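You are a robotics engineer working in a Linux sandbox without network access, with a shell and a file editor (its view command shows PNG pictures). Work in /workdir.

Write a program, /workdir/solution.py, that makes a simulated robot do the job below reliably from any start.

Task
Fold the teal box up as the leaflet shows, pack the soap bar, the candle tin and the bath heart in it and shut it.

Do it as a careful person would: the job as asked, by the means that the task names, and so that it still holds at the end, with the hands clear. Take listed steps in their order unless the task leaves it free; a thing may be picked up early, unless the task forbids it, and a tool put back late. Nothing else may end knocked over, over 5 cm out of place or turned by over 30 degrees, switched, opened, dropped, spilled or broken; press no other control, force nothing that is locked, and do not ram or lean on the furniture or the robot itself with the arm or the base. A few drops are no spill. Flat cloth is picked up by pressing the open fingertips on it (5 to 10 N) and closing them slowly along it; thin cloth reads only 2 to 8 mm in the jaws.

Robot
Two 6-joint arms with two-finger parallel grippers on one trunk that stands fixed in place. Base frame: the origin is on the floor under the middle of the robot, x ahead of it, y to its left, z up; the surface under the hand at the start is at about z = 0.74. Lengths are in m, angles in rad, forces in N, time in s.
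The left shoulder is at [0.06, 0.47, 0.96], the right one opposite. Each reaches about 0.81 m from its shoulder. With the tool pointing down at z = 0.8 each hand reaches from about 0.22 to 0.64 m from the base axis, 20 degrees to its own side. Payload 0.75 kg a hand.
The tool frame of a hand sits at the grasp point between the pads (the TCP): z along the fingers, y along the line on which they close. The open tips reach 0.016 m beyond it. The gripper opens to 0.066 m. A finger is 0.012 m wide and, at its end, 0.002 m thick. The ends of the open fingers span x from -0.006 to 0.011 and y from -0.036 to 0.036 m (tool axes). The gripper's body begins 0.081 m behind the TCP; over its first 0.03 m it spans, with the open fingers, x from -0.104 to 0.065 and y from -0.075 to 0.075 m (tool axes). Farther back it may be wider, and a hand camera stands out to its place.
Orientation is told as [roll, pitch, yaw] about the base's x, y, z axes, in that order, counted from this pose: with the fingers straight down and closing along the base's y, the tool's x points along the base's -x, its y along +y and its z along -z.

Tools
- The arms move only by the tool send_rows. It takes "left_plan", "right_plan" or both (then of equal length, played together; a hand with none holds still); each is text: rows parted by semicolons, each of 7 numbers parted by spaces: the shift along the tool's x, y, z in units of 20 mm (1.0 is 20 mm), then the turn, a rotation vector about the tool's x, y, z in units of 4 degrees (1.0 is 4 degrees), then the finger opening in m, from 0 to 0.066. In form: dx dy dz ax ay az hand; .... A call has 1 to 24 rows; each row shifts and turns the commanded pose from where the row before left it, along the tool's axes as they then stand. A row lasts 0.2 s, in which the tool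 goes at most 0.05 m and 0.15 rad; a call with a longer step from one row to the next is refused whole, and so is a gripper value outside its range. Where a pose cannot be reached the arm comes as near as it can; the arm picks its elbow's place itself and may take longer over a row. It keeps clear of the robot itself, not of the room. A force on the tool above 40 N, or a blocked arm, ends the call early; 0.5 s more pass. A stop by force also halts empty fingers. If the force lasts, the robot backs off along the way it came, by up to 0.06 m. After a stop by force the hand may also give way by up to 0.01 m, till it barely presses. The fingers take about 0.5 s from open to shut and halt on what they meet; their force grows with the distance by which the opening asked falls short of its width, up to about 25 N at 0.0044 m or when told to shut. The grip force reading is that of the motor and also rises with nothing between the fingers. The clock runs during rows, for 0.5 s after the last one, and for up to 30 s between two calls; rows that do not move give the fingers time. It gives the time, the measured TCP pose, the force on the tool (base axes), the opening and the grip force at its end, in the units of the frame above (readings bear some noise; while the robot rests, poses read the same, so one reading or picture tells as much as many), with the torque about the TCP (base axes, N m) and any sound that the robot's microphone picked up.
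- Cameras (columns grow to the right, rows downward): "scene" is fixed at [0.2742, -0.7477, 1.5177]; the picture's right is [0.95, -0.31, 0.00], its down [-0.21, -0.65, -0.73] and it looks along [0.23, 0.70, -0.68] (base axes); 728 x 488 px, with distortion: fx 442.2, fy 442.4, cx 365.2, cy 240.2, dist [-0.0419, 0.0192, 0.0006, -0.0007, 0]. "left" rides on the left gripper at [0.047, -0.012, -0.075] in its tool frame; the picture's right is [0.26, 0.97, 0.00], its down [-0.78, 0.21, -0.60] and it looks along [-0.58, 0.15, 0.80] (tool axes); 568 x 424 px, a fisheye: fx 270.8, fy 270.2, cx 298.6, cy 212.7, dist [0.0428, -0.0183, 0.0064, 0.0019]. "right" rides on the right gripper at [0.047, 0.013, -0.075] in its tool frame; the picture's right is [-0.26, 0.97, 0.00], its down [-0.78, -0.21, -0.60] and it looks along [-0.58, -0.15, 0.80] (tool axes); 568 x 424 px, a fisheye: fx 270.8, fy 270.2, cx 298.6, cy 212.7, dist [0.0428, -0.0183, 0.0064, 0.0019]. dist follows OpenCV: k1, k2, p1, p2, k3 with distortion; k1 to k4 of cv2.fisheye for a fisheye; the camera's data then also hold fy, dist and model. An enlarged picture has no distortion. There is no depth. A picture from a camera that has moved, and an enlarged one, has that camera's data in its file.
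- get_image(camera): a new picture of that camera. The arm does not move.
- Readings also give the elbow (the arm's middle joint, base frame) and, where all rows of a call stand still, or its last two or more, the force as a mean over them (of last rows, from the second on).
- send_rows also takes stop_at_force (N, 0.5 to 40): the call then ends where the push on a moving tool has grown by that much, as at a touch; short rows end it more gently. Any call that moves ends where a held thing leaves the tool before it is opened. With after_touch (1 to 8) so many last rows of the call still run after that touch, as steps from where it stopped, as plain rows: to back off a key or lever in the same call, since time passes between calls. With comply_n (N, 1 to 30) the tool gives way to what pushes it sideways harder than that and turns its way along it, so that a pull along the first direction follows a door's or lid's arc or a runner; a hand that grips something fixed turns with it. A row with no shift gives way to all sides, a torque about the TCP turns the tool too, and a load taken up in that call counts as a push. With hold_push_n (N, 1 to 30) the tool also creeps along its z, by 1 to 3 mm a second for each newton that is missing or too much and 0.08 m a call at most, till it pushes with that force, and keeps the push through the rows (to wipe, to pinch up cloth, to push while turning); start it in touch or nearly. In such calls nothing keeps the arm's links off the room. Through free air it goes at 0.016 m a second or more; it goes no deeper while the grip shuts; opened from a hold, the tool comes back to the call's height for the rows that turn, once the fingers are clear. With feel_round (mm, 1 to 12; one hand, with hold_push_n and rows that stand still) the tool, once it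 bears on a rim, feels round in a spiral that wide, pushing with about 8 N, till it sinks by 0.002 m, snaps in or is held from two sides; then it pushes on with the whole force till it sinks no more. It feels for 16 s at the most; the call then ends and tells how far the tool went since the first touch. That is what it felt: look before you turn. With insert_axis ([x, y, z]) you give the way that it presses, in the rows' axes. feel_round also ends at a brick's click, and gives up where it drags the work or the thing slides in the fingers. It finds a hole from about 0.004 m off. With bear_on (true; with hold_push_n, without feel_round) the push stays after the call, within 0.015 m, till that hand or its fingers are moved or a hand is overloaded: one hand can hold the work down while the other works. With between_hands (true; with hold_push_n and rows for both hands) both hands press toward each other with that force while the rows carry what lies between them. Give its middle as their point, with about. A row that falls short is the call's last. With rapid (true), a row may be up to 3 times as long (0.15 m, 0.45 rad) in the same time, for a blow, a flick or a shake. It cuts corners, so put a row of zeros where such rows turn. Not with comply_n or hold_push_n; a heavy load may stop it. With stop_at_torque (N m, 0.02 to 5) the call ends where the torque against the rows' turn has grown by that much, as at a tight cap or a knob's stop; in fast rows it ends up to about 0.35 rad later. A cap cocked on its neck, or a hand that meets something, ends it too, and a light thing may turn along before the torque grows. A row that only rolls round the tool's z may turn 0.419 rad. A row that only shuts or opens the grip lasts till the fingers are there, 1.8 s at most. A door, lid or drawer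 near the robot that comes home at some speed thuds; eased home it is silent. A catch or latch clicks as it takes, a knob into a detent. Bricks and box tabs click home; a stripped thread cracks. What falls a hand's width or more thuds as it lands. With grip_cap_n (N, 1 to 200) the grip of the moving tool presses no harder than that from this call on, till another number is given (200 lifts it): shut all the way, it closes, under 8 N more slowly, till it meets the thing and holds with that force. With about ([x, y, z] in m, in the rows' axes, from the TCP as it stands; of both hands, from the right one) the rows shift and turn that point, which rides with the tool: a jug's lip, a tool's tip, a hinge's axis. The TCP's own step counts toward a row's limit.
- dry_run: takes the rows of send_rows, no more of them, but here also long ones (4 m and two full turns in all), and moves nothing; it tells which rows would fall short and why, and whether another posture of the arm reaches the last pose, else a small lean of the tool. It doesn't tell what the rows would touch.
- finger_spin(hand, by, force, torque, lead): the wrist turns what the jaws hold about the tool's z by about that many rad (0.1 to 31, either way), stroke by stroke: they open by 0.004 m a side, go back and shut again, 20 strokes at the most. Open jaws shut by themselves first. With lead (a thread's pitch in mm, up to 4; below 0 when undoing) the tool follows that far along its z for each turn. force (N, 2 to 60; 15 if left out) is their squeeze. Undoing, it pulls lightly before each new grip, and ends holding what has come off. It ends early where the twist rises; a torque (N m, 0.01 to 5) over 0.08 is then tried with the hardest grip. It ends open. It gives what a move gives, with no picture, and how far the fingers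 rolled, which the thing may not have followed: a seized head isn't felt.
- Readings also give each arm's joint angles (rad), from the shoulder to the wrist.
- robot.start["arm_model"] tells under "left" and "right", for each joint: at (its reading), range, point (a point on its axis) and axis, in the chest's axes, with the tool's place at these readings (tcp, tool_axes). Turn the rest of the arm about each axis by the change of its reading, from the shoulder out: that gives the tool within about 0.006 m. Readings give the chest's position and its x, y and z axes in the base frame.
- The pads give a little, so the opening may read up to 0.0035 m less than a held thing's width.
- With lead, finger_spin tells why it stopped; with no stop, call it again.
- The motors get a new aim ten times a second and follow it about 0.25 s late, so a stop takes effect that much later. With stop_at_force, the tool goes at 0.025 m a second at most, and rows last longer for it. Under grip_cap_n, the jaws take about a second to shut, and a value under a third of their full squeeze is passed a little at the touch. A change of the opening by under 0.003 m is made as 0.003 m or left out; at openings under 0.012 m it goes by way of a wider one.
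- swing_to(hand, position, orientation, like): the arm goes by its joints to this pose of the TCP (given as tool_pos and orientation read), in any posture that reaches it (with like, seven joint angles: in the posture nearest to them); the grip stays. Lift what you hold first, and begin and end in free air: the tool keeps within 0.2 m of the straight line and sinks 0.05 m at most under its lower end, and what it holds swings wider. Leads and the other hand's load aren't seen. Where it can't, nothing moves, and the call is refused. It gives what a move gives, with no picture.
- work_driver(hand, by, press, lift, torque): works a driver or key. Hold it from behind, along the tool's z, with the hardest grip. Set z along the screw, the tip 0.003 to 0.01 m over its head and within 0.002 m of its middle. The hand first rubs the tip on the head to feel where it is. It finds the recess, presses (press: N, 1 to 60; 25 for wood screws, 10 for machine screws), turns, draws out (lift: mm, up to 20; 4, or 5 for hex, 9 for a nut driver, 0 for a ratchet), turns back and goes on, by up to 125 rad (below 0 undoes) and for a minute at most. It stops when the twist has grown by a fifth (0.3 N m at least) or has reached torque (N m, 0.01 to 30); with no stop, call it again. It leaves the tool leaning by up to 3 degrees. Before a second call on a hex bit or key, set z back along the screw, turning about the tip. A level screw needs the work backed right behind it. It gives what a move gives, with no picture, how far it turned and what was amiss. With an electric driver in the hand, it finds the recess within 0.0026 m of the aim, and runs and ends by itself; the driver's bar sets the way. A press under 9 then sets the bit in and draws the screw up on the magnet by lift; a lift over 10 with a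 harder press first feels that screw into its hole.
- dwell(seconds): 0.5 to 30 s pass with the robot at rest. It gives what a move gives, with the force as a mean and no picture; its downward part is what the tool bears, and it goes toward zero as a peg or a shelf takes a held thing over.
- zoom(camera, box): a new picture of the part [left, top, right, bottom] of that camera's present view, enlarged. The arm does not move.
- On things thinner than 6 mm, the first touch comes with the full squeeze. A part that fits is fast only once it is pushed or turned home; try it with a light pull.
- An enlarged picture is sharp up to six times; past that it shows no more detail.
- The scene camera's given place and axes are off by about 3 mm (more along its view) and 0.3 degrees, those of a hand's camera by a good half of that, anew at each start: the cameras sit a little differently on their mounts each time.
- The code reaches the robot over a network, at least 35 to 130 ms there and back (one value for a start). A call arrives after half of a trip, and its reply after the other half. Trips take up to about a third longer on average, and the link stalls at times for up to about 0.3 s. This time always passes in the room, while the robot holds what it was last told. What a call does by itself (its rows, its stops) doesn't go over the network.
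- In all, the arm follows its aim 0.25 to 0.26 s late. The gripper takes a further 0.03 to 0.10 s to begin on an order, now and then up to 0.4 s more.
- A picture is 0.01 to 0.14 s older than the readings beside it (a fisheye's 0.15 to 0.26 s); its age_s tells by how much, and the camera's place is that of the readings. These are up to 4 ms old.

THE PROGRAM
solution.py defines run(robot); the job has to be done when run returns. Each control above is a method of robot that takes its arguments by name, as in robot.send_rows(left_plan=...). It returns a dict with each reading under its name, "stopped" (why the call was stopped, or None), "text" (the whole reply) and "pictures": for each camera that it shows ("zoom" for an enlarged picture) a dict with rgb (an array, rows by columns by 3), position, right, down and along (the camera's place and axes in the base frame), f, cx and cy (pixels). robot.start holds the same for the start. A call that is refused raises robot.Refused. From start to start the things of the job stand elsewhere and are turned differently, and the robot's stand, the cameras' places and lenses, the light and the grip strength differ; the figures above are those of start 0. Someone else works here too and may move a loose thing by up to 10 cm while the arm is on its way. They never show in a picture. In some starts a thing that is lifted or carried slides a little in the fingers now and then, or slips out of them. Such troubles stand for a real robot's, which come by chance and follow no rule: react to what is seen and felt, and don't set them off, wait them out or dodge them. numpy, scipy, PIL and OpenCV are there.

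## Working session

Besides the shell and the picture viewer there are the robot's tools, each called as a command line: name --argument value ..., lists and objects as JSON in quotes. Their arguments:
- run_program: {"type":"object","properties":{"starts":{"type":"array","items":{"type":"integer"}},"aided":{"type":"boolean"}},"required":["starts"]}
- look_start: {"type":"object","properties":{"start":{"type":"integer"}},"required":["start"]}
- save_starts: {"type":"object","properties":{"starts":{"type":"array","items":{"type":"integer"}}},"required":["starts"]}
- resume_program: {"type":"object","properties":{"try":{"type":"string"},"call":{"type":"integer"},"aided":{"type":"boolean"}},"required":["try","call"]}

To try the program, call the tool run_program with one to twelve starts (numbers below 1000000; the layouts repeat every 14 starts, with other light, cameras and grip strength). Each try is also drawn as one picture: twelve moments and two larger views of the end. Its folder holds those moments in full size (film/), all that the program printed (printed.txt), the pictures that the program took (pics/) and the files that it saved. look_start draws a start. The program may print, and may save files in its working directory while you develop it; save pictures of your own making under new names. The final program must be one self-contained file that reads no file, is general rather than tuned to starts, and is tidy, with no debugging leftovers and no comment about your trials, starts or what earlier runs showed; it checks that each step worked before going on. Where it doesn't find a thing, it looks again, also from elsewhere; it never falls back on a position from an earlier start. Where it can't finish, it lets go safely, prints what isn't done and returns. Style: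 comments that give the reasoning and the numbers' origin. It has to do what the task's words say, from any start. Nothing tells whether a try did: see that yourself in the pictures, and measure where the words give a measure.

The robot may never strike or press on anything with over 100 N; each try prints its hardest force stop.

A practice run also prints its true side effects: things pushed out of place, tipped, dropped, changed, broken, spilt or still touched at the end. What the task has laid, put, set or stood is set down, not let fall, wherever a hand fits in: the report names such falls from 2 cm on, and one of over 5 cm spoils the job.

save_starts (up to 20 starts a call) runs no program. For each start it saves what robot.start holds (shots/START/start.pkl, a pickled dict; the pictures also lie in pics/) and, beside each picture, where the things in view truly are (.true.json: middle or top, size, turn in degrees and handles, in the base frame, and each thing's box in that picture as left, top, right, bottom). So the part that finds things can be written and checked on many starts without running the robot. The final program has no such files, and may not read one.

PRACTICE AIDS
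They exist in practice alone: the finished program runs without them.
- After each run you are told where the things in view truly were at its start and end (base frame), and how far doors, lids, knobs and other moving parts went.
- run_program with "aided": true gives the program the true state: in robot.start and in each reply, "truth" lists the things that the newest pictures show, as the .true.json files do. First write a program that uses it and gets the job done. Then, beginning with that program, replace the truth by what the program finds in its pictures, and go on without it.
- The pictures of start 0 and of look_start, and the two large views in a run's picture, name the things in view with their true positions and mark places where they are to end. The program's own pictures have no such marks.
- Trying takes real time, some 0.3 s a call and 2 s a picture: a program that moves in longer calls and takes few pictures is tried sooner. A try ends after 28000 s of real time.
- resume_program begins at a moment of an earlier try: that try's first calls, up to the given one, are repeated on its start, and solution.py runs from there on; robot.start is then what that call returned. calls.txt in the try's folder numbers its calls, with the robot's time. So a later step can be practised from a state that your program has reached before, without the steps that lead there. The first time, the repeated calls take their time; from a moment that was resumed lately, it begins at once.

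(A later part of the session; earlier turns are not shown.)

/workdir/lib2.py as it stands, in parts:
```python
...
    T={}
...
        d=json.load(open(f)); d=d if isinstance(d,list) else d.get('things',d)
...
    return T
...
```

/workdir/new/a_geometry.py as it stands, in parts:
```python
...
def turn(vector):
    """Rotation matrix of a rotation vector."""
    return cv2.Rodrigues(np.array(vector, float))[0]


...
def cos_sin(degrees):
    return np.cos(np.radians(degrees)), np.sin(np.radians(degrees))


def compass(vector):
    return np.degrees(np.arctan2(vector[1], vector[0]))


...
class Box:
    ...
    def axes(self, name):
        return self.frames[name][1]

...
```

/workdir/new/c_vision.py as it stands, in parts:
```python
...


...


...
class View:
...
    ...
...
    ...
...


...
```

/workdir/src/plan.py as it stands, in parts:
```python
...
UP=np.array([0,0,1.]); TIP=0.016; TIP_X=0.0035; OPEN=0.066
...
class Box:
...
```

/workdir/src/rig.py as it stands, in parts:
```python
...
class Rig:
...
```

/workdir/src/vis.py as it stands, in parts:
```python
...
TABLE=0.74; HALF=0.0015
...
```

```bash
        return pose, np.vstack([np.cross(axes, pose.p - points).T, np.transpose(axes)])

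    def pose(self, q):
        return self.forward(q)[0]

    def inverse(self, goal, q, rounds=30):
        """Joint angles near q for a pose, and what is left of the error (a radian counts as the hand's 0.2 m)."""
        for _ in range(rounds):
            pose, J = self.forward(q)
            error = np.r_[goal.p - pose.p, 0.2 * turn_of(goal.R @ pose.R.T)]
            if np.linalg.norm(error) < 2e-5:
                break
            J[3:] *= 0.2
            step = np.linalg.solve(J.T @ J + 1e-5 * np.eye(6), J.T @ error)
            q = np.clip(q + step * min(1, 0.4 / np.abs(step).max()), *self.limits.T)
        return q, np.linalg.norm(error)


class Row(NamedTuple):
    command: Pose          # what the robot is told, in the frame of its own readings
    aim: np.ndarray        # the joint readings that this should lead to
    sense: np.ndarray      # the way each joint last turned
    load: np.ndarray


class Arm:
    """One arm's readings, and what is known of how they differ from the truth."""

    def __init__(self, start, hand):
        self.hand, self.chain = hand, Chain(start, hand)
        self.offset = np.zeros(6)     # true joint angles minus their readings
        self.mount = np.zeros(6)      # shift and turn of the camera on the hand
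        self.sag = np.zeros(6)        # how far the joints have lately come to rest short of their command
        self.read(start)
        self.halt(OPEN)

    def read(self, reply):
        def get(name):
            return np.array(reply[f'{self.hand}_{name}'], float)
        self.reading = Pose(get('tool_pos'), Rotation.from_euler('xyz', get('orientation')).as_matrix() @ HANGING)
        # The pose is told more finely than the joint angles, so it is used to refine them.
        self.q = self.chain.inverse(self.reading, get('joint angles')[JOINTS], 4)[0]
        self.width, self.squeeze, self.force = float(get('gripper_width')), get('gripper_force'), get('contact_force')

    def halt(self, gap):
        """After a stop the robot's command is where the hand stands."""
        self.row = Row(self.reading.opened(gap), self.q, np.zeros(6), np.zeros(6))

    def tool(self):
        """Where the hand truly is."""
        return self.chain.pose(self.q + self.offset).opened(self.width)

    def goal(self):
        """Where it was last sent."""
        return self.chain.pose(self.row.aim + self.offset)._replace(gap=self.row.command.gap, load=self.row.load)

    def tip(self, pad=None):
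        tool = self.tool()
        return tool.p - tip_at(np.zeros(3), tool.R, tool.gap, pad).p

    def rows(self, poses):
        """Commands that lead the soft joints by their sag, by their friction and by what the wanted push bends."""
        aim, sense, rows = self.row.aim, self.row.sense, []
        resting = aim if self.row.load.any() else self.q
        for pose in poses:
            true, error = self.chain.inverse(pose, aim + self.offset)
            if error > 0.004:
                raise Trouble(f'the {self.hand} hand cannot reach its goal')
            aim = true - self.offset
            moving = np.abs(aim - resting) > 0.0006
            sense, resting = np.where(moving, np.sign(aim - resting), sense), np.where(moving, aim, resting)
            lead = self.sag + FRICTION * sense + self.chain.forward(true)[1].T @ pose.load / STIFFNESS
            rows.append(Row(self.chain.pose(aim + lead).opened(np.clip(pose.gap, 0, OPEN)), aim, sense, pose.load))
        return rows

    def plan_text(self, rows):
        lines = []
        for a, b in zip([self.row] + rows, rows):
            a, b = a.command, b.command
            numbers = np.r_[a.R.T @ (b.p - a.p) / 0.02, np.degrees(turn_of(a.R.T @ b.R)) / 4, b.gap]
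            lines.append(' '.join(f'{x:.5f}' for x in numbers))
        return '; '.join(lines)


def pieces_needed(pairs, metres, radians):
    """Into how many steps the longest of some moves has to be cut; a push grows by 6 N a step at most."""
    sizes = [max(np.r_[np.divide(a.apart(b), (metres, radians)), np.linalg.norm(b.load[:3] - a.load[:3]) / 6])
             for a, b in pairs]
    return max(1, int(np.ceil(max(sizes))))


class Rig:
    """The robot, addressed in the true base frame."""

    def __init__(self, robot):
        self.robot = robot
        self.arms = {hand: Arm(robot.start, hand) for hand in HANDS}
        self.scene_error = np.zeros(6)
        self.clicks = 0

    def call(self, tool, **arguments):
        try:
            reply = getattr(self.robot, tool)(**arguments)
        except self.robot.Refused as refusal:
            raise Trouble(f'{tool} was refused: {refusal}') from refusal
        self.clicks += sum(line.count('click') for line in reply['text'].split('\n') if line.startswith('heard'))
        for arm in self.arms.values():
            arm.read(reply)
        return reply

    def wait(self, seconds):
        self.call('dwell', seconds=seconds)

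    def move(self, paths, speed=0.1, spin=0.55, rest=0, learn=True, cap=None, carrying=False):
        """Play a pose or a list of poses for each hand, together, then `rest` rows that stand still.

        A hand that is left out keeps its push. With `learn`, hands that end free and unloaded update their sag.
        """
        paths = {**{hand: arm.goal() for hand, arm in self.arms.items() if arm.row.load.any()}, **paths}
        paths = {hand: [path] if isinstance(path, Pose) else path for hand, path in paths.items()}
        poses = {hand: [self.arms[hand].goal()] for hand in paths}
        for leg in range(max(map(len, paths.values()))):
            ends = {hand: (poses[hand][-1], path[min(leg, len(path) - 1)]) for hand, path in paths.items()}
            count = pieces_needed(ends.values(), speed * 0.2, spin * 0.2)
            for hand, (a, b) in ends.items():
                poses[hand] += [a.towards(b, (k + 1) / count) for k in range(count)]
        arms = [self.arms[hand] for hand in paths]
        todo = list(zip(*(arm.rows(poses[arm.hand][1:] + poses[arm.hand][-1:] * rest) for arm in arms)))
        while todo:
            before = [arm.q for arm in arms]
            todo = self.send(arms, todo, cap, carrying)
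        for arm, q in zip(arms, before):
            if learn and not arm.row.load.any():
                # A joint that hardly moved may just be stuck in its friction, so its error counts less.
                gain = np.where(np.abs(arm.q - q) > 0.002, 0.6, 0.4)
                arm.sag = np.clip(arm.sag + gain * (arm.row.aim - arm.q), -0.03, 0.03)

    def send(self, arms, todo, cap, carrying):
        """Send as many of the rows as one call takes; gives back the others."""
        split, last = [], [arm.row for arm in arms]
        for rows in todo:
            # The lead jumps where a joint turns round, which may take a row over its limits of 0.05 m and 0.15 rad.
            count = pieces_needed([(a.command, b.command) for a, b in zip(last, rows)], 0.048, 0.145)
            split += [[b._replace(command=a.command.towards(b.command, (k + 1) / count).opened(b.command.gap))
                       for a, b in zip(last, rows)] for k in range(count)]
            last = rows
        size = int(np.ceil(len(split) / np.ceil(len(split) / 24)))
        plans = {f'{arm.hand}_plan': arm.plan_text(list(rows)) for arm, rows in zip(arms, zip(*split[:size]))}
        reply = self.call('send_rows', **plans, **({'grip_cap_n': cap} if cap else {}))
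        for arm, row in zip(arms, split[size - 1]):
            arm.row = row
        stop = reply['stopped'] or ('a pose is out of reach' if 'out of reach' in reply['text'] else None)
        if not stop:
            return split[size:]
        where = re.search(r'row (\d+)', stop)
        if 'left the tool' in stop and where and not carrying:
            # Card that slides off a finger stops the call like a lost load; go on from that row.
            for arm in self.arms.values():
                arm.row = arm.row._replace(command=arm.reading.opened(arm.row.command.gap))
            return split[min(int(where.group(1)), size - 1):]
        for arm in self.arms.values():
            arm.halt(arm.row.command.gap if carrying else arm.width)
        raise Trouble(stop)

    def picture(self, name):
        picture = self.call('get_image', camera=name)['pictures'][name]
        return View(name, picture, self.arms.get(name)).posed(self)


E
cat > c_vision.py <<'E'
# ---------------------------------------------------------------- pictures

def disc(radius):
    return cv2.getStructuringElement(cv2.MORPH_ELLIPSE, (2 * radius + 1,) * 2)


def thick(mask, radius):
    """A mask without its thin parts."""
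    return cv2.morphologyEx(mask.astype(np.uint8), cv2.MORPH_OPEN, disc(radius))


def sample(image, pixels):
    """An image's values at an array of pixels; 0 outside."""
    flat = pixels.reshape(-1, 2).astype(np.float32)
    rows = np.vstack([flat, np.zeros((-len(flat) % 1000, 2), np.float32)]).reshape(-1, 1000, 2)
    values = cv2.remap(image.astype(np.float32, copy=False), rows, None, cv2.INTER_LINEAR)
    return values.ravel()[:len(flat)].reshape(pixels.shape[:-1])


def camera_on(tool, lens, mount):
    """A hand camera's place, from its nominal place on the tool and the error of its mount."""
    return Pose(tool.p + tool.R @ (lens.p + mount[:3]), tool.R @ turn(mount[3:]) @ lens.R)


def corrected(camera, error):
    return Pose(camera.p + error[:3], turn(error[3:]) @ camera.R)


class View:
    """A picture with its camera, sorted by colour."""

    def __init__(self, name, picture, arm=None):
        self.name, self.fisheye, self.dist = name, picture['model'] == 'fisheye', np.array(picture['dist'])
        self.focal, self.centre = np.array([picture['f'], picture['fy']]), np.array([picture['cx'], picture['cy']])
        self.told = self.camera = Pose(np.array(picture['position']),
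                                       np.array([picture['right'], picture['down'], picture['along']]).T)
        if arm:
            tool = arm.reading
            self.q, self.lens = arm.q, Pose(tool.R.T @ (self.told.p - tool.p), tool.R.T @ self.told.R)
        rgb = cv2.GaussianBlur(picture['rgb'].astype(np.float32), (0, 0), 0.7)
        # The table is the large, bright and nearly grey part of every picture, so it gives the white balance.
        light = rgb.mean(-1)
        grey = np.ptp(rgb, axis=-1) < 0.25 * light
        self.rgb = rgb / np.median(rgb[grey & (light > 0.75 * np.percentile(light[grey], 90))], axis=0)
        self.light = self.rgb.mean(-1)
        self.cyan = self.rgb[..., 1:].mean(-1) - self.rgb[..., 0]
        # This ratio is 0 on the table, about 0.5 on teal in light and in shade, and below 0 on the brown cut edges.
        tint = self.cyan / (self.light + 0.06)
        self.teal = np.clip(tint / 0.37, 0, 1)
        self.table = (np.abs(tint) < 0.12) & (self.light > 0.55)
        # Fingers, arms, the gifts and the lid's print tell nothing about the box.
        solid = self.teal > 0.6
        foreign = thick(~solid & (~self.table | binary_fill_holes(solid)), 3)
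        self.known = 1 - cv2.dilate(foreign, disc(3)).astype(np.float32)

    def posed(self, rig):
        """Put the camera where the calibration says."""
        if self.name == 'scene':
            self.camera = corrected(self.told, rig.scene_error)
        else:
            arm = rig.arms[self.name]
            self.camera = camera_on(arm.chain.pose(self.q + arm.offset), self.lens, arm.mount)
        return self

    def project(self, points, camera=None):
        camera, d = camera or self.camera, self.dist
        x, y, z = np.moveaxis((points - camera.p) @ camera.R, -1, 0)
        if self.fisheye:
            r = np.hypot(x, y) + 1e-12
            angle = np.arctan2(r, z)
            s = np.minimum(angle, 1.6) ** 2
            k = angle * (1 + s * (d[0] + s * (d[1] + s * (d[2] + s * d[3])))) / r
            x, y = x * k, y * k
        else:
            x, y = x / np.maximum(z, 1e-3), y / np.maximum(z, 1e-3)
            s = np.minimum(x * x + y * y, 2.)
            k = 1 + s * (d[0] + s * (d[1] + s * d[4]))
            x, y = x * k + 2 * d[2] * x * y + d[3] * (s + 2 * x * x), y * k + d[2] * (s + 2 * y * y) + 2 * d[3] * x * y
        return np.stack([x, y], -1) * self.focal + self.centre

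    def votes(self, blur):
        """+1 on teal, -1 on the table, 0 on all else."""
        return cv2.GaussianBlur((2 * self.teal - 1) * self.known, (0, 0), blur)

    def ignore(self, outline):
        cv2.fillPoly(self.known, [np.round(self.project(outline)).astype(np.int32)], 0)


# ---------------------------------------------------------------- following the box

RIM_FROM, RIM_TO, RIM_OUT, RIM_PANEL, RIM_CUT = rim_pieces(0.02)    # short enough to stay straight in a fisheye


def draw_box(view, box, corner, size, scale):
    """A part of the view as it should look: 255 on the box's teal faces, 0 on its cut edges and round it."""
    origins, axes = map(np.array, zip(*box.frames.values()))
    eye = np.einsum('kij,ki->kj', axes, view.camera.p - origins)
    a, b = (origins[RIM_PANEL] + np.einsum('nij,nj->ni', axes[RIM_PANEL], end) for end in (RIM_FROM, RIM_TO))
    near = (axes[:, :, 2] * HALF * np.sign(eye[:, 2:]))[RIM_PANEL]
    edges = (view.project(np.stack([a + near, b + near, b - near, a - near], 1)) - corner + 0.5) * scale - 0.5
    edges = np.round(edges * 16).astype(np.int32)
    facing = ((eye[RIM_PANEL] - RIM_FROM) * RIM_OUT).sum(1) > 0
    cut = facing & RIM_CUT
    # A cut edge is hidden where the line from it to the camera goes through a panel.
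    middle = np.einsum('kij,nki->nkj', axes, (a + b)[cut, None] / 2 - origins)
    part = middle[..., 2] / (middle[..., 2] - eye[:, 2])
    hit = middle + part[..., None] * (eye - middle)
    inside = ((hit > PANEL_LOW) & (hit < PANEL_HIGH))[..., :2].all(-1)
    hidden = ((part > 0) & (part < 1) & (np.abs(middle[..., 2]) > 0.001) & inside).any(1)
    image = np.zeros((int(size[1] * scale), int(size[0] * scale)), np.uint8)
    for number in range(len(PANELS)):
        cv2.fillPoly(image, [edges[RIM_PANEL == number, 0]], 255, shift=4)
    for quads, value in ((edges[facing & ~RIM_CUT], 255), (edges[cut][~hidden], 0)):
        for quad in quads:
            cv2.fillConvexPoly(image, quad, value, shift=4)
    return image


def silhouette(view, box):
    return draw_box(view, box, 0, view.teal.shape[::-1], 1) > 0


def wrongness(views, box):
    """The share of the box's visible area in which model and pictures disagree over more than a few pixels."""
    wrong = area = 0
    for view in views:
        drawn, seen = silhouette(view, box), view.teal > 0.5
        wrong += (thick(drawn != seen, 2) * view.known).sum()
        area += ((drawn | seen) * view.known).sum()
    return wrong / (area + 2000)


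class Comparison:
    """Compares drawings of the box with the views round its believed place, `coarse` pixels to a cell."""

    def __init__(self, views, box, coarse):
        self.coarse, self.parts = coarse, []
        for view in views:
            pixels = view.project(box.corners())
            corner = np.maximum(pixels.min(0) - 16 * coarse, 0).astype(int)
            size = (np.minimum(pixels.max(0) + 16 * coarse, view.teal.shape[::-1]) - corner).astype(int) // 4 * 4
            if size.min() >= 16:
                window = np.s_[corner[1]:corner[1] + size[1], corner[0]:corner[0] + size[0]]
                self.parts.append((view, corner, size, *(self.cells(x[window], size) for x in (view.teal, view.known))))

    def cells(self, image, size):
        return cv2.resize(image, tuple(size // self.coarse), interpolation=cv2.INTER_AREA).astype(np.float32)

    def errors(self, box):
        errors = [np.zeros(1)]
        for view, corner, size, teal, known in self.parts:
            drawn = self.cells(draw_box(view, box, corner, size, 2 / self.coarse), size) / 255
            errors.append(cv2.GaussianBlur((drawn - teal) * known, (0, 0), 1.2).ravel())
        return np.concatenate(errors) * self.coarse

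    def cost(self, box):
        return np.square(self.errors(box)).sum()


def fit_box(views, box, doubts):
    """Gauss-Newton, coarse to fine, for the pose and for the creases in `doubts` (how far off each may be)."""
    names = list(doubts)
    x = first = np.r_[box.pose, [box[name] for name in names]]
    # What the pictures do not show stays as believed; one doubt's worth of change weighs as much as 3 wrong pixels.
    prior = 3 / np.r_[0.01, 0.01, 0.06, list(doubts.values())] ** 2

    def model(x):
        return Box(x[:3], {**box.angles, **dict(zip(names, x[3:]))})

    for coarse in (4, 2, 1):
        comparison = Comparison(views, model(x), coarse)
        # Each of these steps moves the box's outline by about a cell.
        step = coarse * np.r_[0.0008, 0.0008, 0.004, [0.4 if name in ('back', 'lid') else 1.5 for name in names]]

        def cost(x):
            return comparison.cost(model(x)) + prior @ (x - first) ** 2

        for _ in range(8):
            J = np.array([comparison.errors(model(x + d)) - comparison.errors(model(x - d)) for d in np.diag(step)]) / 2
            change = step * np.linalg.solve(J @ J.T + np.diag(prior * step ** 2),
                                            J @ comparison.errors(model(x)) + prior * step * (x - first))
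            costs = [cost(x - k * change) for k in (0, 0.5, 1, 2)]
            x = x - (0, 0.5, 1, 2)[np.argmin(costs)] * change
            if costs[0] - min(costs) < 1:
                break
    return model(x)


def scan_creases(views, box, names):
    """Try each of these creases through its whole range, since a fold may have taken or not."""
    comparison = Comparison(views, box, 2)
    for name in names:
        low, step = (-60 if 'ear' in name else 0), (3 if name in ('back', 'lid') else 5)
        box = min((box.folded({name: angle}) for angle in np.r_[box[name], low:125:step]),
                  key=lambda trial: comparison.cost(trial) + 0.2 * abs(trial[name] - box[name]))
    return box


def search_box(views, box, reach, twist):
    """The pose within `reach` (m) and `twist` (degrees) that puts most of the box on teal."""
    votes = [view.votes(3) for view in views]
    shape = box.placed([0, 0, 0])
    points = np.array([shape.at(name, *1000 * (low + (high - low) * [a, b, 0])[:2])
                       for name, low, high in zip(PANELS, PANEL_LOW, PANEL_HIGH)
                       for a, b in itertools.product((0.15, 0.5, 0.85), repeat=2)])
    pose = box.pose
    for reach, step, twist, twist_step in ((reach, 0.02, twist, 8), (0.02, 0.004, 8, 2)):
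        shifts = np.array(list(itertools.product(np.arange(-reach, reach + 1e-6, step), repeat=2))) + pose[:2]
        found = []
        for yaw in pose[2] + np.radians(np.arange(-twist, twist + 1, twist_step)):
            placed = points @ turn(UP * yaw).T + np.c_[shifts, np.zeros(len(shifts))][:, None]
            score = sum(sample(image, view.project(placed)).sum(1) for view, image in zip(views, votes))
            found.append((score.max(), *shifts[score.argmax()], yaw))
        pose = max(found)[1:]
    return box.placed(pose)


# ---------------------------------------------------------------- calibration

def blank_outline():
    """Points along the flat blank's upper edge, with their outward directions."""
    start, end, out, _, _ = rim_pieces(0.005)
    points = (start + end) / 2
    outlines = [(panel.outline[:, :2] * 1000).astype(np.float32) for panel in PANELS.values()]
    free = [all(cv2.pointPolygonTest(outline, tuple(probe[:2]), False) < 0 for outline in outlines)
            for probe in (points + out * 0.006) * 1000]
    return points[free] + UP * HALF, out[free]


def find_edges(view, pixels, normals, reach):
    """Along each normal the point where teal gives way to the table, and whether there is a clear one."""
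    steps = np.arange(-reach - 3, reach + 3.1, 0.5)
    probes = pixels[:, None] + normals[:, None] * steps[:, None]
    profile = sample(view.cyan, probes)
    fall = profile[:, :-8] - profile[:, 8:]
    start = np.clip(fall.argmax(1), 2, fall.shape[1] - 3) - 2
    window = np.take_along_axis(profile, start[:, None] + np.arange(13), 1)
    high, low = window[:, :1], window[:, -1:]
    share = np.clip((window - low) / np.maximum(high - low, 0.01), 0, 1).sum(1)
    edges = pixels + normals * (steps[start] + 0.5 * share - 0.25)[:, None]
    beyond = sample(view.light, edges[:, None] + normals[:, None] * np.arange(2, 10)[:, None]).max(1)
    in_picture = (sample(np.ones_like(view.light), probes) > 0.99).all(1)
    return edges, in_picture & ((high - low > 0.1) & (low < 0.4 * high))[:, 0] & (beyond > 0.55)


class Sighting(NamedTuple):
    view: View
    camera: Pose           # relative to the blank
    weight: np.ndarray     # makes the error of that pose one of unit variance
    support: int           # outline points that fit


def sight_blank(view, box):
    """Where the camera is relative to the flat blank, from its outline; None if that does not fit."""
    origin, R = box.frames['floor']
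    points, out = blank_outline()
    points, out = points @ R.T + origin, out @ R.T
    error = np.zeros(6)
    for reach in (16, 10, 6, 4, 3):
        camera = corrected(view.camera, error)
        pixels = view.project(points, camera)
        along = view.project(points + np.cross(UP, out) * 0.001, camera) - pixels
        normals = along[:, ::-1] * [-1, 1] / (np.linalg.norm(along, axis=1)[:, None] + 1e-12)
        edges, clear = find_edges(view, pixels, normals, reach)
        if clear.sum() < 30:
            return None

        def residuals(error):
            off = view.project(points[clear], corrected(view.camera, error)) - edges[clear]
            return np.r_[(off * normals[clear]).sum(1), error[:3] / 0.02, error[3:] / 0.1]

        fit = least_squares(residuals, error, loss='cauchy', f_scale=max(0.5, reach / 6))
        error = fit.x
    support = int((np.abs(fit.fun[:-6]) < 0.7).sum())
    if support < max(60, 0.8 * clear.sum()):
        return None
    # Edges are good to 0.6 pixels; besides, a hand bends by about 0.5 mm and 0.13 degrees from pose to pose.
    to_blank = np.kron(np.eye(2), R.T)
    variance = to_blank @ np.linalg.inv(fit.jac.T @ fit.jac) @ to_blank.T * 0.6 ** 2
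    variance += np.diag([0.0005] * 3 + [0.0022] * 3) ** 2 * (view.name != 'scene')
    camera = corrected(view.camera, error)
    return Sighting(view, Pose(R.T @ (camera.p - origin), R.T @ camera.R),
                    np.linalg.cholesky(np.linalg.inv(variance)).T, support)


def adjust(rig, sightings):
    """Fit the joints' offsets and the cameras' errors to all sightings. Gives the blank and the sightings' misfits."""
    # The errors to expect: joint offsets and camera mount of each arm, then the scene camera's place.
    arm_spread = np.r_[np.radians([1.2, 0.5, 0.5, 3, 1.2, 2.5]), 0.0015, 0.0015, 0.0025, [0.003] * 3]
    spread = np.r_[arm_spread, arm_spread, [0.004] * 3, [0.005] * 3]

    def residuals(x):
        origin, R, parts = np.r_[x[30:32], TABLE + HALF], turn(UP * x[32]), [x[:30] / spread]
        for view, seen, weight, _ in sightings:
            if view.name == 'scene':
                camera = corrected(view.told, x[24:30])
            else:
                offset, mount = x[:24].reshape(2, 2, 6)[HANDS.index(view.name)]
                camera = camera_on(rig.arms[view.name].chain.pose(view.q + offset), view.lens, mount)
            parts.append(weight @ np.r_[R.T @ (camera.p - origin) - seen.p, turn_of(R.T @ camera.R @ seen.R.T)])
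        return np.concatenate(parts)

    left, right = rig.arms['left'], rig.arms['right']
    camera, seen = sightings[0].view.posed(rig).camera, sightings[0].camera
    R = camera.R @ seen.R.T
    start = np.r_[left.offset, left.mount, right.offset, right.mount, rig.scene_error,
                  (camera.p - R @ seen.p)[:2], np.arctan2(R[1, 0], R[0, 0])]
    fit = least_squares(residuals, start, loss='soft_l1', f_scale=2., x_scale=np.r_[spread, 0.003, 0.003, 0.01],
                        max_nfev=25)
    left.offset, left.mount, right.offset, right.mount, rig.scene_error = fit.x[:30].reshape(5, 6)
    return Box(fit.x[30:]), np.sqrt(np.square(fit.fun[30:]).reshape(-1, 6).mean(1))


# ---------------------------------------------------------------- the other things on the table

CELL = 0.002
GRID = np.stack(np.meshgrid(np.arange(0.1, 0.82, CELL), np.arange(-0.68, 0.68, CELL), [TABLE], indexing='ij'), -1)[:, :, 0]


class Gift(NamedTuple):
    width: float       # between the jaws
    length: float
    height: float
    radius: float      # of the circle round it
    spot: tuple        # its place on the box's floor: mm towards the robot, mm towards the lid
    across: bool       # whether the jaws close across the box there


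# The spots leave room for the fingers, and 14 mm along the walls for the wings and the flap to come down.
GIFTS = {'soap bar': Gift(0.050, 0.075, 0.024, 0.044, (-33, 22), False),
         'candle tin': Gift(0.052, 0.052, 0.027, 0.027, (42, 22), False),
         'bath heart': Gift(0.044, 0.046, 0.022, 0.028, (0, -42), True)}


class Find(NamedTuple):
    point: np.ndarray     # on the table, under the gift's middle
    lines: list           # along which the jaws can close on it
    range: float          # from the camera that saw it


def from_above(view, image, height):
    """An image laid on the grid, `height` over the table; 0 where it is seen at less than 30 degrees."""
    points = GRID + UP * height
    steep = np.linalg.norm(points - view.camera.p, axis=-1) < 2 * (view.camera.p[2] - TABLE - height)
    return sample(image, view.project(points)) * steep


def find_coloured(view, name):
    """The orange soap or the pink heart: a patch of that colour and size with table or box all round it."""
    gift, (red, green, blue) = GIFTS[name], np.moveaxis(view.rgb, -1, 0)
    if name == 'soap bar':
        colour = (red - blue > 0.22 * red + 0.02) & (green - blue > 0.25 * (red - blue))
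    else:
        colour = (red - green > 0.2 * red + 0.02) & (blue > green)
    colour = thick(colour, 2)
    # Only the footprint is covered both when the picture is laid on the table and when on the gift's top.
    low, high = from_above(view, colour, 0.001) > 0.5, from_above(view, colour, gift.height - 0.001) > 0.5
    ground = from_above(view, view.table | (view.teal > 0.5), 0.001) > 0.5
    count, labels = cv2.connectedComponents(low.astype(np.uint8))
    lines = np.array([[*cos_sin(angle), 0] for angle in range(0, 180, 3)])
    for label in range(1, count):
        patch = labels == label
        points = GRID[patch & high]
        if not 0.55 < len(points) * CELL ** 2 / (gift.width * gift.length) < 1.4:
            continue
        border = (cv2.dilate(patch.astype(np.uint8), disc(6)) > cv2.dilate(patch.astype(np.uint8), disc(3)))
        middle = points.mean(0)
        along, aside = (points - middle) @ lines.T, (points - middle) @ np.cross(UP, lines).T
        # A good grip is narrow, and the 12 mm wide pads meet the gift where it sticks out most.
        width, at_pads = np.ptp(along, axis=0), np.ptp(along * (np.abs(aside) < 0.005), axis=0)
        cost = width + 2 * (width - at_pads)
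        best = cost.argmin()
        fits = abs(width[best] + CELL - gift.width) < 0.008 and abs(np.ptp(aside[:, best]) - gift.length) < 0.011
        if fits and ground[border].mean() > 0.6:
            good = [k for k in range(len(lines))
                    if cost[k] < cost[best] + 0.002 and cost[k] == np.roll(cost, 7 - k)[:15].min()]
            return Find(middle, list(lines[good]), np.linalg.norm(middle - view.camera.p))
    return None


def find_tin(view):
    """The tin mirrors its surroundings and has no colour of its own, so look for the circle of its lid."""
    gift = GIFTS['candle tin']
    pixels = view.project(GRID + UP * gift.height)
    channels = [np.log(sample(view.rgb[..., k], pixels) + 0.1) for k in (0, 2)]
    slopes = [np.gradient(cv2.GaussianBlur(channel, (0, 0), 0.6)) for channel in channels]
    score, radius = 0, gift.width / 2 / CELL - 0.3
    for c, s in map(cos_sin, range(0, 360, 15)):
        # An edge that runs along the circle counts for it, up to a step of 5 % a cell; one across it counts against.
        radial, tangential = (np.minimum(sum(np.abs(a * dx + b * dy) for dx, dy in slopes) / 0.1, 1)
                              for a, b in ((c, s), (-s, c)))
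        shift = np.float32([[1, 0, -radius * s], [0, 1, -radius * c]])
        score = score + cv2.warpAffine(radial - tangential, shift, radial.shape[::-1]) / 24
    # Within the circle lies the pale label.
    pale = (np.ptp(view.rgb, axis=-1) < 0.3 * view.light) & (view.light > 0.5)
    score *= cv2.blur(from_above(view, pale, gift.height), (11, 11)) > 0.6
    i, j = np.unravel_index(score.argmax(), score.shape)
    if score[i, j] < 0.36:
        return None
    peak = np.s_[max(i - 2, 0):i + 3, max(j - 2, 0):j + 3]
    weights = np.maximum(score[peak] - 0.6 * score[i, j], 0)
    middle = np.average(GRID[peak].reshape(-1, 3), 0, weights.ravel())
    return Find(middle, [np.r_[cos_sin(angle), 0] for angle in range(0, 180, 30)],
                np.linalg.norm(middle - view.camera.p))


def find_gift(view, name):
    return find_tin(view) if name == 'candle tin' else find_coloured(view, name)


class Leaflet:
    """A card on an easel, 0.42 by 0.33 m, that leans back by 36 degrees; given by the middle of its lower edge."""
    SIZE = np.array([0.21, 0.33])

    def __init__(self, x, y, yaw):
        self.foot = np.array([x, y, TABLE])
        c, s = cos_sin(36)
        self.axes = turn(UP * yaw) @ np.array([[0, 1, 0], [s, 0, c], [-c, 0, s]]).T     # along, up the card, out of it

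    def points(self, along, up):
        return self.foot + np.multiply.outer(along, self.axes[:, 0]) + np.multiply.outer(up, self.axes[:, 1])

    def outline(self):
        """With 3 cm to spare sideways, in short pieces for the fisheye's sake."""
        corners = np.array([[-1.15, 0], [1.15, 0], [1.15, 1.05], [-1.15, 1.05], [-1.15, 0]]) * self.SIZE
        return self.points(*np.vstack(np.linspace(corners[:-1], corners[1:], 8, axis=1)).T)

    def distance(self, points):
        local = (points - self.foot) @ self.axes
        local[..., 0] = np.abs(local[..., 0])
        return np.linalg.norm(np.maximum(local - np.r_[self.SIZE + 0.01, 0], 0), axis=-1)


def find_leaflet(views, box):
    """The leaflet's drawings are teal too: find the leaning plane on which they coincide in all the views."""
    maps = []
    for view in views:
        free = view.known * (1 - cv2.dilate(silhouette(view, box).astype(np.uint8), disc(8)))
        maps.append((cv2.GaussianBlur(view.teal, (0, 0), 1.5) * free, free))
    along, up = np.meshgrid(np.arange(-0.4, 0.4, 0.008), np.arange(0.01, 0.3, 0.008))

    def agreement(x, yaw):
        points = Leaflet(x, 0, yaw).points(along, up)
        teal, free = np.sum([[sample(image, view.project(points)) for image in pair]
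                             for view, pair in zip(views, maps)], 0)
        # Pairs of views that both show teal at a point count for the plane, pairs that differ against it.
        return (teal * np.maximum(teal - 0.7, 0) - 0.5 * teal * (free - teal)), points

    x, yaw = 0.64, 0.
    for reach, twist, count in ((0.2, 0.35, 21), (0.02, 0.05, 7)):
        x, yaw = max(itertools.product(x + np.linspace(-reach, reach, count), yaw + np.linspace(-twist, twist, count // 2 | 1)),
                     key=lambda plane: agreement(*plane)[0].sum())
    score, points = agreement(x, yaw)
    if (score > 0.5).sum() < 40:
        return None
    middle = Leaflet(x, 0, yaw).points(np.percentile(along[score > 0.5], [2, 98]).mean(), 0.)
    return Leaflet(*middle[:2], yaw)


def table_map(views):
    """Over the grid: how far it is to the nearest cell that is not seen to be table."""
    votes = 0
    for view in views:
        # The robot is dark and may hide either; only the coloured floor and walls speak against the table.
        coloured = (view.cyan < -0.15 * view.light - 0.02) & (view.light > 0.2)
        votes += from_above(view, (view.table & (view.light > 0.7) | (view.teal > 0.5)) * 1. - coloured, 0)
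    table = binary_fill_holes(cv2.GaussianBlur(votes, (0, 0), 3) > 0.3)
    return cv2.distanceTransform(np.pad(table, 1).astype(np.uint8), cv2.DIST_L2, 5)[1:-1, 1:-1] * CELL


E
cd .. && cat > lib2.py <<'E'
import glob,os
exec(''.join(open(f).read() for f in sorted(glob.glob('/workdir/new/[a-f]_*.py'))))
import pickle,json,time
np.set_printoptions(precision=1,suppress=True,linewidth=200)
def start_of(k): return pickle.load(open(f'/workdir/shots/{k}/start.pkl','rb'))
def truth_of(k):
    T={}
    for f in glob.glob(f'/workdir/shots/{k}/pics/*.true.json'):
        d=json.load(open(f)); d=d if isinstance(d,list) else d.get('things',d)
        T.update({t['name']:t for t in d})
    return T
class Still:
    class Refused(Exception): pass
    def __init__(s,k): s.start=start_of(k)
E
cat > t4.py <<'E'
from lib2 import *
import sys
ims=[]
for k in range(14):
    rig=Rig(Still(k)); st=rig.robot.start; T=truth_of(k); b=T['teal box']; tb=np.r_[b['centre'][:2],np.radians(b['yaw'])]
    V=[View(n,st['pictures'][n],rig.arms.get(n)).posed(rig) for n in ('scene','left','right')]; S=[]; t0=time.time(); msg=[]
    for v in V:
        c=[search_box([v],Box([0.38,0,y]),0.24,88) for y in (0,np.pi)]; s=[sight_blank(v,x) for x in c]
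        msg.append([x and x.support for x in s]); s=[x for x in s if x]
        if s: S.append(max(s,key=lambda x:x.support))
    box,res=adjust(rig,S); e=box.pose-tb; e[2]=wrap(e[2]); t1=time.time()
    for v in V: v.posed(rig)
    L=find_leaflet(V,box); t2=time.time()
    print(k,msg,e*[1000,1000,57.3],res,'%.1fs %.1fs'%(t1-t0,t2-t1),'leaflet',L and (L.foot[:2]*1000,round(compass(L.axes[:,0])-90,1)))
    print('    ',*['%s:%s'%(n.split()[1],[None if f is None else ((f.point[:2]-T[n]['centre'][:2])*1000).round().tolist() for f in [find_gift(v,n) for v in V]]) for n in GIFTS],'%.1fs'%(time.time()-t2))
    m=table_map(V); im=np.dstack([sample(V[0].rgb[...,c],V[0].project(GRID)) for c in (2,1,0)]); im=np.clip(im*200,0,255).astype(np.uint8); im[(m>0)&(m<0.005)]=(0,0,255)
    if L: im[np.abs(L.distance(GRID)-0.002)<0.002]=(255,0,0)
    ims.append(cv2.resize(im[::-1,::-1],None,fx=0.7,fy=0.7))
ims+=[ims[0]*0]*2
cv2.imwrite('pics/s.png',np.vstack([np.hstack(ims[i:i+4]) for i in range(0,16,4)]))
E
python3 t4.py
```

```text
0 [[None, 345], [None, 240], [None, 260]] [ 2.4 -0.9  0.3] [0.2 0.1 0.2] 1.3s 0.2s leaflet (array([649.2,  67.1]), np.float64(9.2))
     bar:[None, None, None] tin:[[4.0, -0.0], None, None] heart:[[-1.0, -5.0], [-1.0, -6.0], None] 0.8s
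1 [[None, 344], [None, None], [None, 219]] [ 1.8 -6.7  0.3] [0.1 0.1] 1.3s 0.2s leaflet (array([626.7,   0. ]), np.float64(13.2))
     bar:[None, [-5.0, -6.0], None] tin:[[2.0, -6.0], None, [1.0, -7.0]] heart:[None, [-2.0, -6.0], None] 0.7s
2 [[None, 336], [None, 240], [None, 285]] [ 2.3  0.3 -0.2] [0.1 0.  0.1] 1.4s 0.2s leaflet (array([ 611.9, -131.5]), np.float64(5.2))
     bar:[None, [4.0, -4.0], None] tin:[[2.0, 0.0], None, None] heart:[None, [9.0, 2.0], None] 0.7s
3 [[318, None], [115, None], [206, None]] [-1.8 -2.1  0.5] [0.2 0.1 0.1] 1.2s 0.2s leaflet (array([606.7, -10.6]), np.float64(0.0))
     bar:[None, [-4.0, -3.0], None] tin:[[-1.0, -1.0], None, [-0.0, -3.0]] heart:[None, [-5.0, 1.0], None] 0.7s
4 [[None, 335], [None, 213], [None, 247]] [ 0.8 -1.3  0.1] [0.1 0.1 0.1] 1.2s 0.3s leaflet (array([578.1, -39.7]), np.float64(6.9))
     bar:[[1.0, -1.0], [1.0, -2.0], [1.0, -2.0]] tin:[[1.0, -1.0], [234.0, 544.0], None] heart:[[-5.0, -4.0], [-4.0, -5.0], None] 0.7s
5 [[None, 138], [62, 62], [None, 166]] [ 9.  -1.  -1.2] [  0.3 209.3   0.3] 1.4s 0.2s leaflet (array([520.,   0.]), np.float64(8.0))
     bar:[None, None, None] tin:[[2.0, -1.0], None, [2.0, -0.0]] heart:[None, [96.0, 164.0], None] 0.7s
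6 [[None, 177], [None, 133], [None, 190]] [-7.6  5.9  0.2] [2.1 1.2 0.4] 1.3s 0.3s leaflet (array([537.3, -77.4]), np.float64(-6.9))
     bar:[[-3.0, 6.0], None, None] tin:[[-6.0, 6.0], None, [-6.0, 6.0]] heart:[None, [-9.0, 1.0], None] 0.7s
7 [[None, 332], [None, 165], [None, 244]] [-1.8  2.5  0.4] [0.3 0.  0.1] 1.3s 0.3s leaflet (array([637.4, -82.1]), np.float64(2.9))
     bar:[[-2.0, 4.0], [-2.0, 2.0], None] tin:[[-2.0, 5.0], None, [-1.0, 2.0]] heart:[None, [-1.0, 8.0], None] 0.7s
8 [[None, 347], [None, 191], [None, 288]] [-0.4  2.2  0.2] [0.1 0.2 0.1] 1.4s 0.3s leaflet (array([643.8, 144. ]), np.float64(1.1))
     bar:[[-1.0, 3.0], None, None] tin:[[-23.0, 43.0], None, [3.0, 2.0]] heart:[[0.0, 6.0], [1.0, 7.0], [-0.0, 8.0]] 0.7s
9 [[None, 265], [None, 233], [None, 284]] [-0.2 -2.6  0.1] [0.1 0.1 0.1] 1.4s 0.3s leaflet (array([651.5,  13.2]), np.float64(8.0))
     bar:[None, [-1.0, -3.0], None] tin:[[-1.0, -0.0], None, [1.0, -2.0]] heart:[None, [-6.0, -4.0], [-5.0, -5.0]] 0.7s
10 [[None, 282], [None, 215], [None, 248]] [-0.2  1.1  0.1] [0.1 0.1 0.1] 1.1s 0.3s leaflet (array([670. , -23.8]), np.float64(-8.0))
     bar:[[0.0, 1.0], [-0.0, 1.0], None] tin:[[-0.0, 2.0], None, None] heart:[[-4.0, 2.0], [-3.0, 4.0], None] 0.6s
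11 [[291, None], [250, None], [164, None]] [-3.8  1.2 -0. ] [0.1 0.2 0.1] 1.2s 0.2s leaflet (array([602.2,  79.2]), np.float64(8.0))
     bar:[None, [-5.0, 1.0], None] tin:[[-4.0, 2.0], None, [-2.0, 1.0]] heart:[None, [-9.0, -2.0], None] 0.6s
12 [[None, 330], [None, 182], [None, 262]] [-0.1  5.2 -0.1] [0.4 0.1 0.1] 1.2s 0.2s leaflet (array([ 609., -220.]), np.float64(10.9))
     bar:[None, [1.0, 0.0], None] tin:[[2.0, 4.0], [-8.0, 56.0], None] heart:[[3.0, 1.0], None, None] 0.6s
13 [[None, 179], [None, 124], [None, 180]] [ 0.   2.7 -0.3] [0.1 0.5 0.1] 1.3s 0.2s leaflet (array([540.4,  20. ]), np.float64(-1.1))
     bar:[[1.0, 1.0], [2.0, 2.0], [0.0, -1.0]] tin:[None, None, None] heart:[[5.0, -0.0], [6.0, 0.0], None] 0.7s
```

View /workdir/pics/s.png

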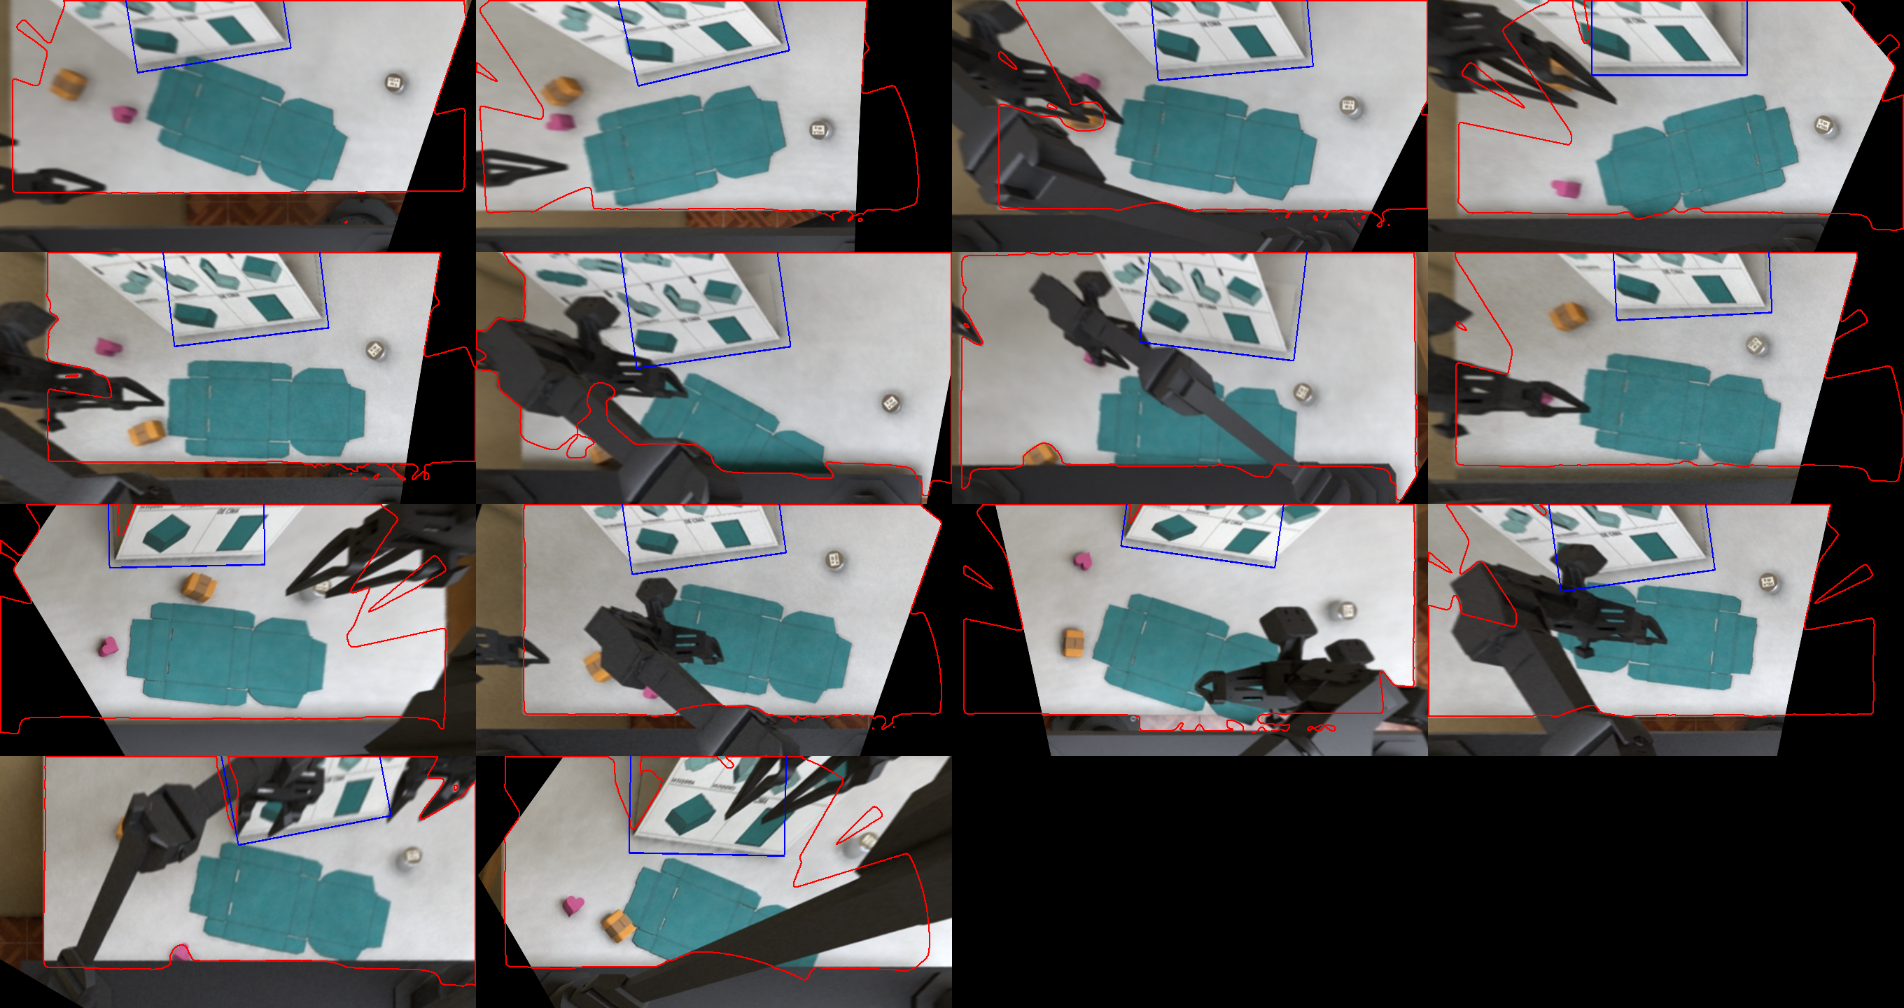

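```bash
cd /workdir && cat > t5.py <<'E'
from lib2 import *
import lib2
for k in (0,2,4,7,9,10):
    rig=Rig(Still(k)); st=rig.robot.start; T=truth_of(k); b=T['teal box']; tb=np.r_[b['centre'][:2],np.radians(b['yaw'])]
    V=[View(n,st['pictures'][n],rig.arms.get(n)).posed(rig) for n in ('scene','left','right')]
    S=[sight_blank(v,search_box([v],Box(tb),0.06,8)) for v in V]; box,res=adjust(rig,[s for s in S if s])
    for v in V: v.posed(rig)
    maps=[]
    for view in V:
        free = view.known * (1 - cv2.dilate(silhouette(view, box).astype(np.uint8), disc(8)))
        maps.append((cv2.GaussianBlur(view.teal, (0, 0), 1.5) * free, free))
    along, up = np.meshgrid(np.arange(-0.3, 0.3, 0.004), np.arange(0.0, 0.36, 0.004)); L=find_leaflet(V,box)
    def pts(x,yaw,lean):
        c,s=cos_sin(lean); A=turn(UP*yaw)@np.array([[0,1,0],[s,0,c],[-c,0,s]]).T; return np.r_[x,L.foot[1],TABLE]+along[...,None]*A[:,0]+up[...,None]*A[:,1]
    def sc(p):
        P=pts(*p); teal,free=np.sum([[sample(im,v.project(P)) for im in pr] for v,pr in zip(V,maps)],0); return -(teal*np.maximum(teal-0.7,0)-0.5*teal*(free-teal)).sum()
    from scipy.optimize import minimize
    x0=np.array([L.foot[0],np.radians(compass(L.axes[:,0])-90),36]); r=minimize(sc,x0,method='Nelder-Mead',options=dict(initial_simplex=x0+np.array([[0,0,0],[.01,0,0],[0,.03,0],[.01,0,-4]])))
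    print(k,r.x*[1000,57.3,1],r.fun,sc(x0))
    if k==4: P=pts(*r.x); cv2.imwrite('pics/s.png',cv2.resize(np.hstack([np.clip(np.dstack([sample(v.rgb[...,c],v.project(P)) for c in (2,1,0)])*200,0,255).astype(np.uint8)[::-1,::-1] for v in V]),None,fx=3,fy=3))
E
python3 t5.py
```

```text
0 [667.2   8.4  28.5] -1205.326171875 -889.277
2 [637.5   3.1  26.8] -2363.04541015625 -1930.605
4 [601.6   6.   28.1] -1740.5106201171875 -1376.4772
7 [659.1   0.9  28.5] -1797.9161376953125 -1466.7643
9 [670.2   6.5  29.1] -1140.160400390625 -884.40125
10 [687.7  -8.9  28.4] -2657.20947265625 -2404.838
```

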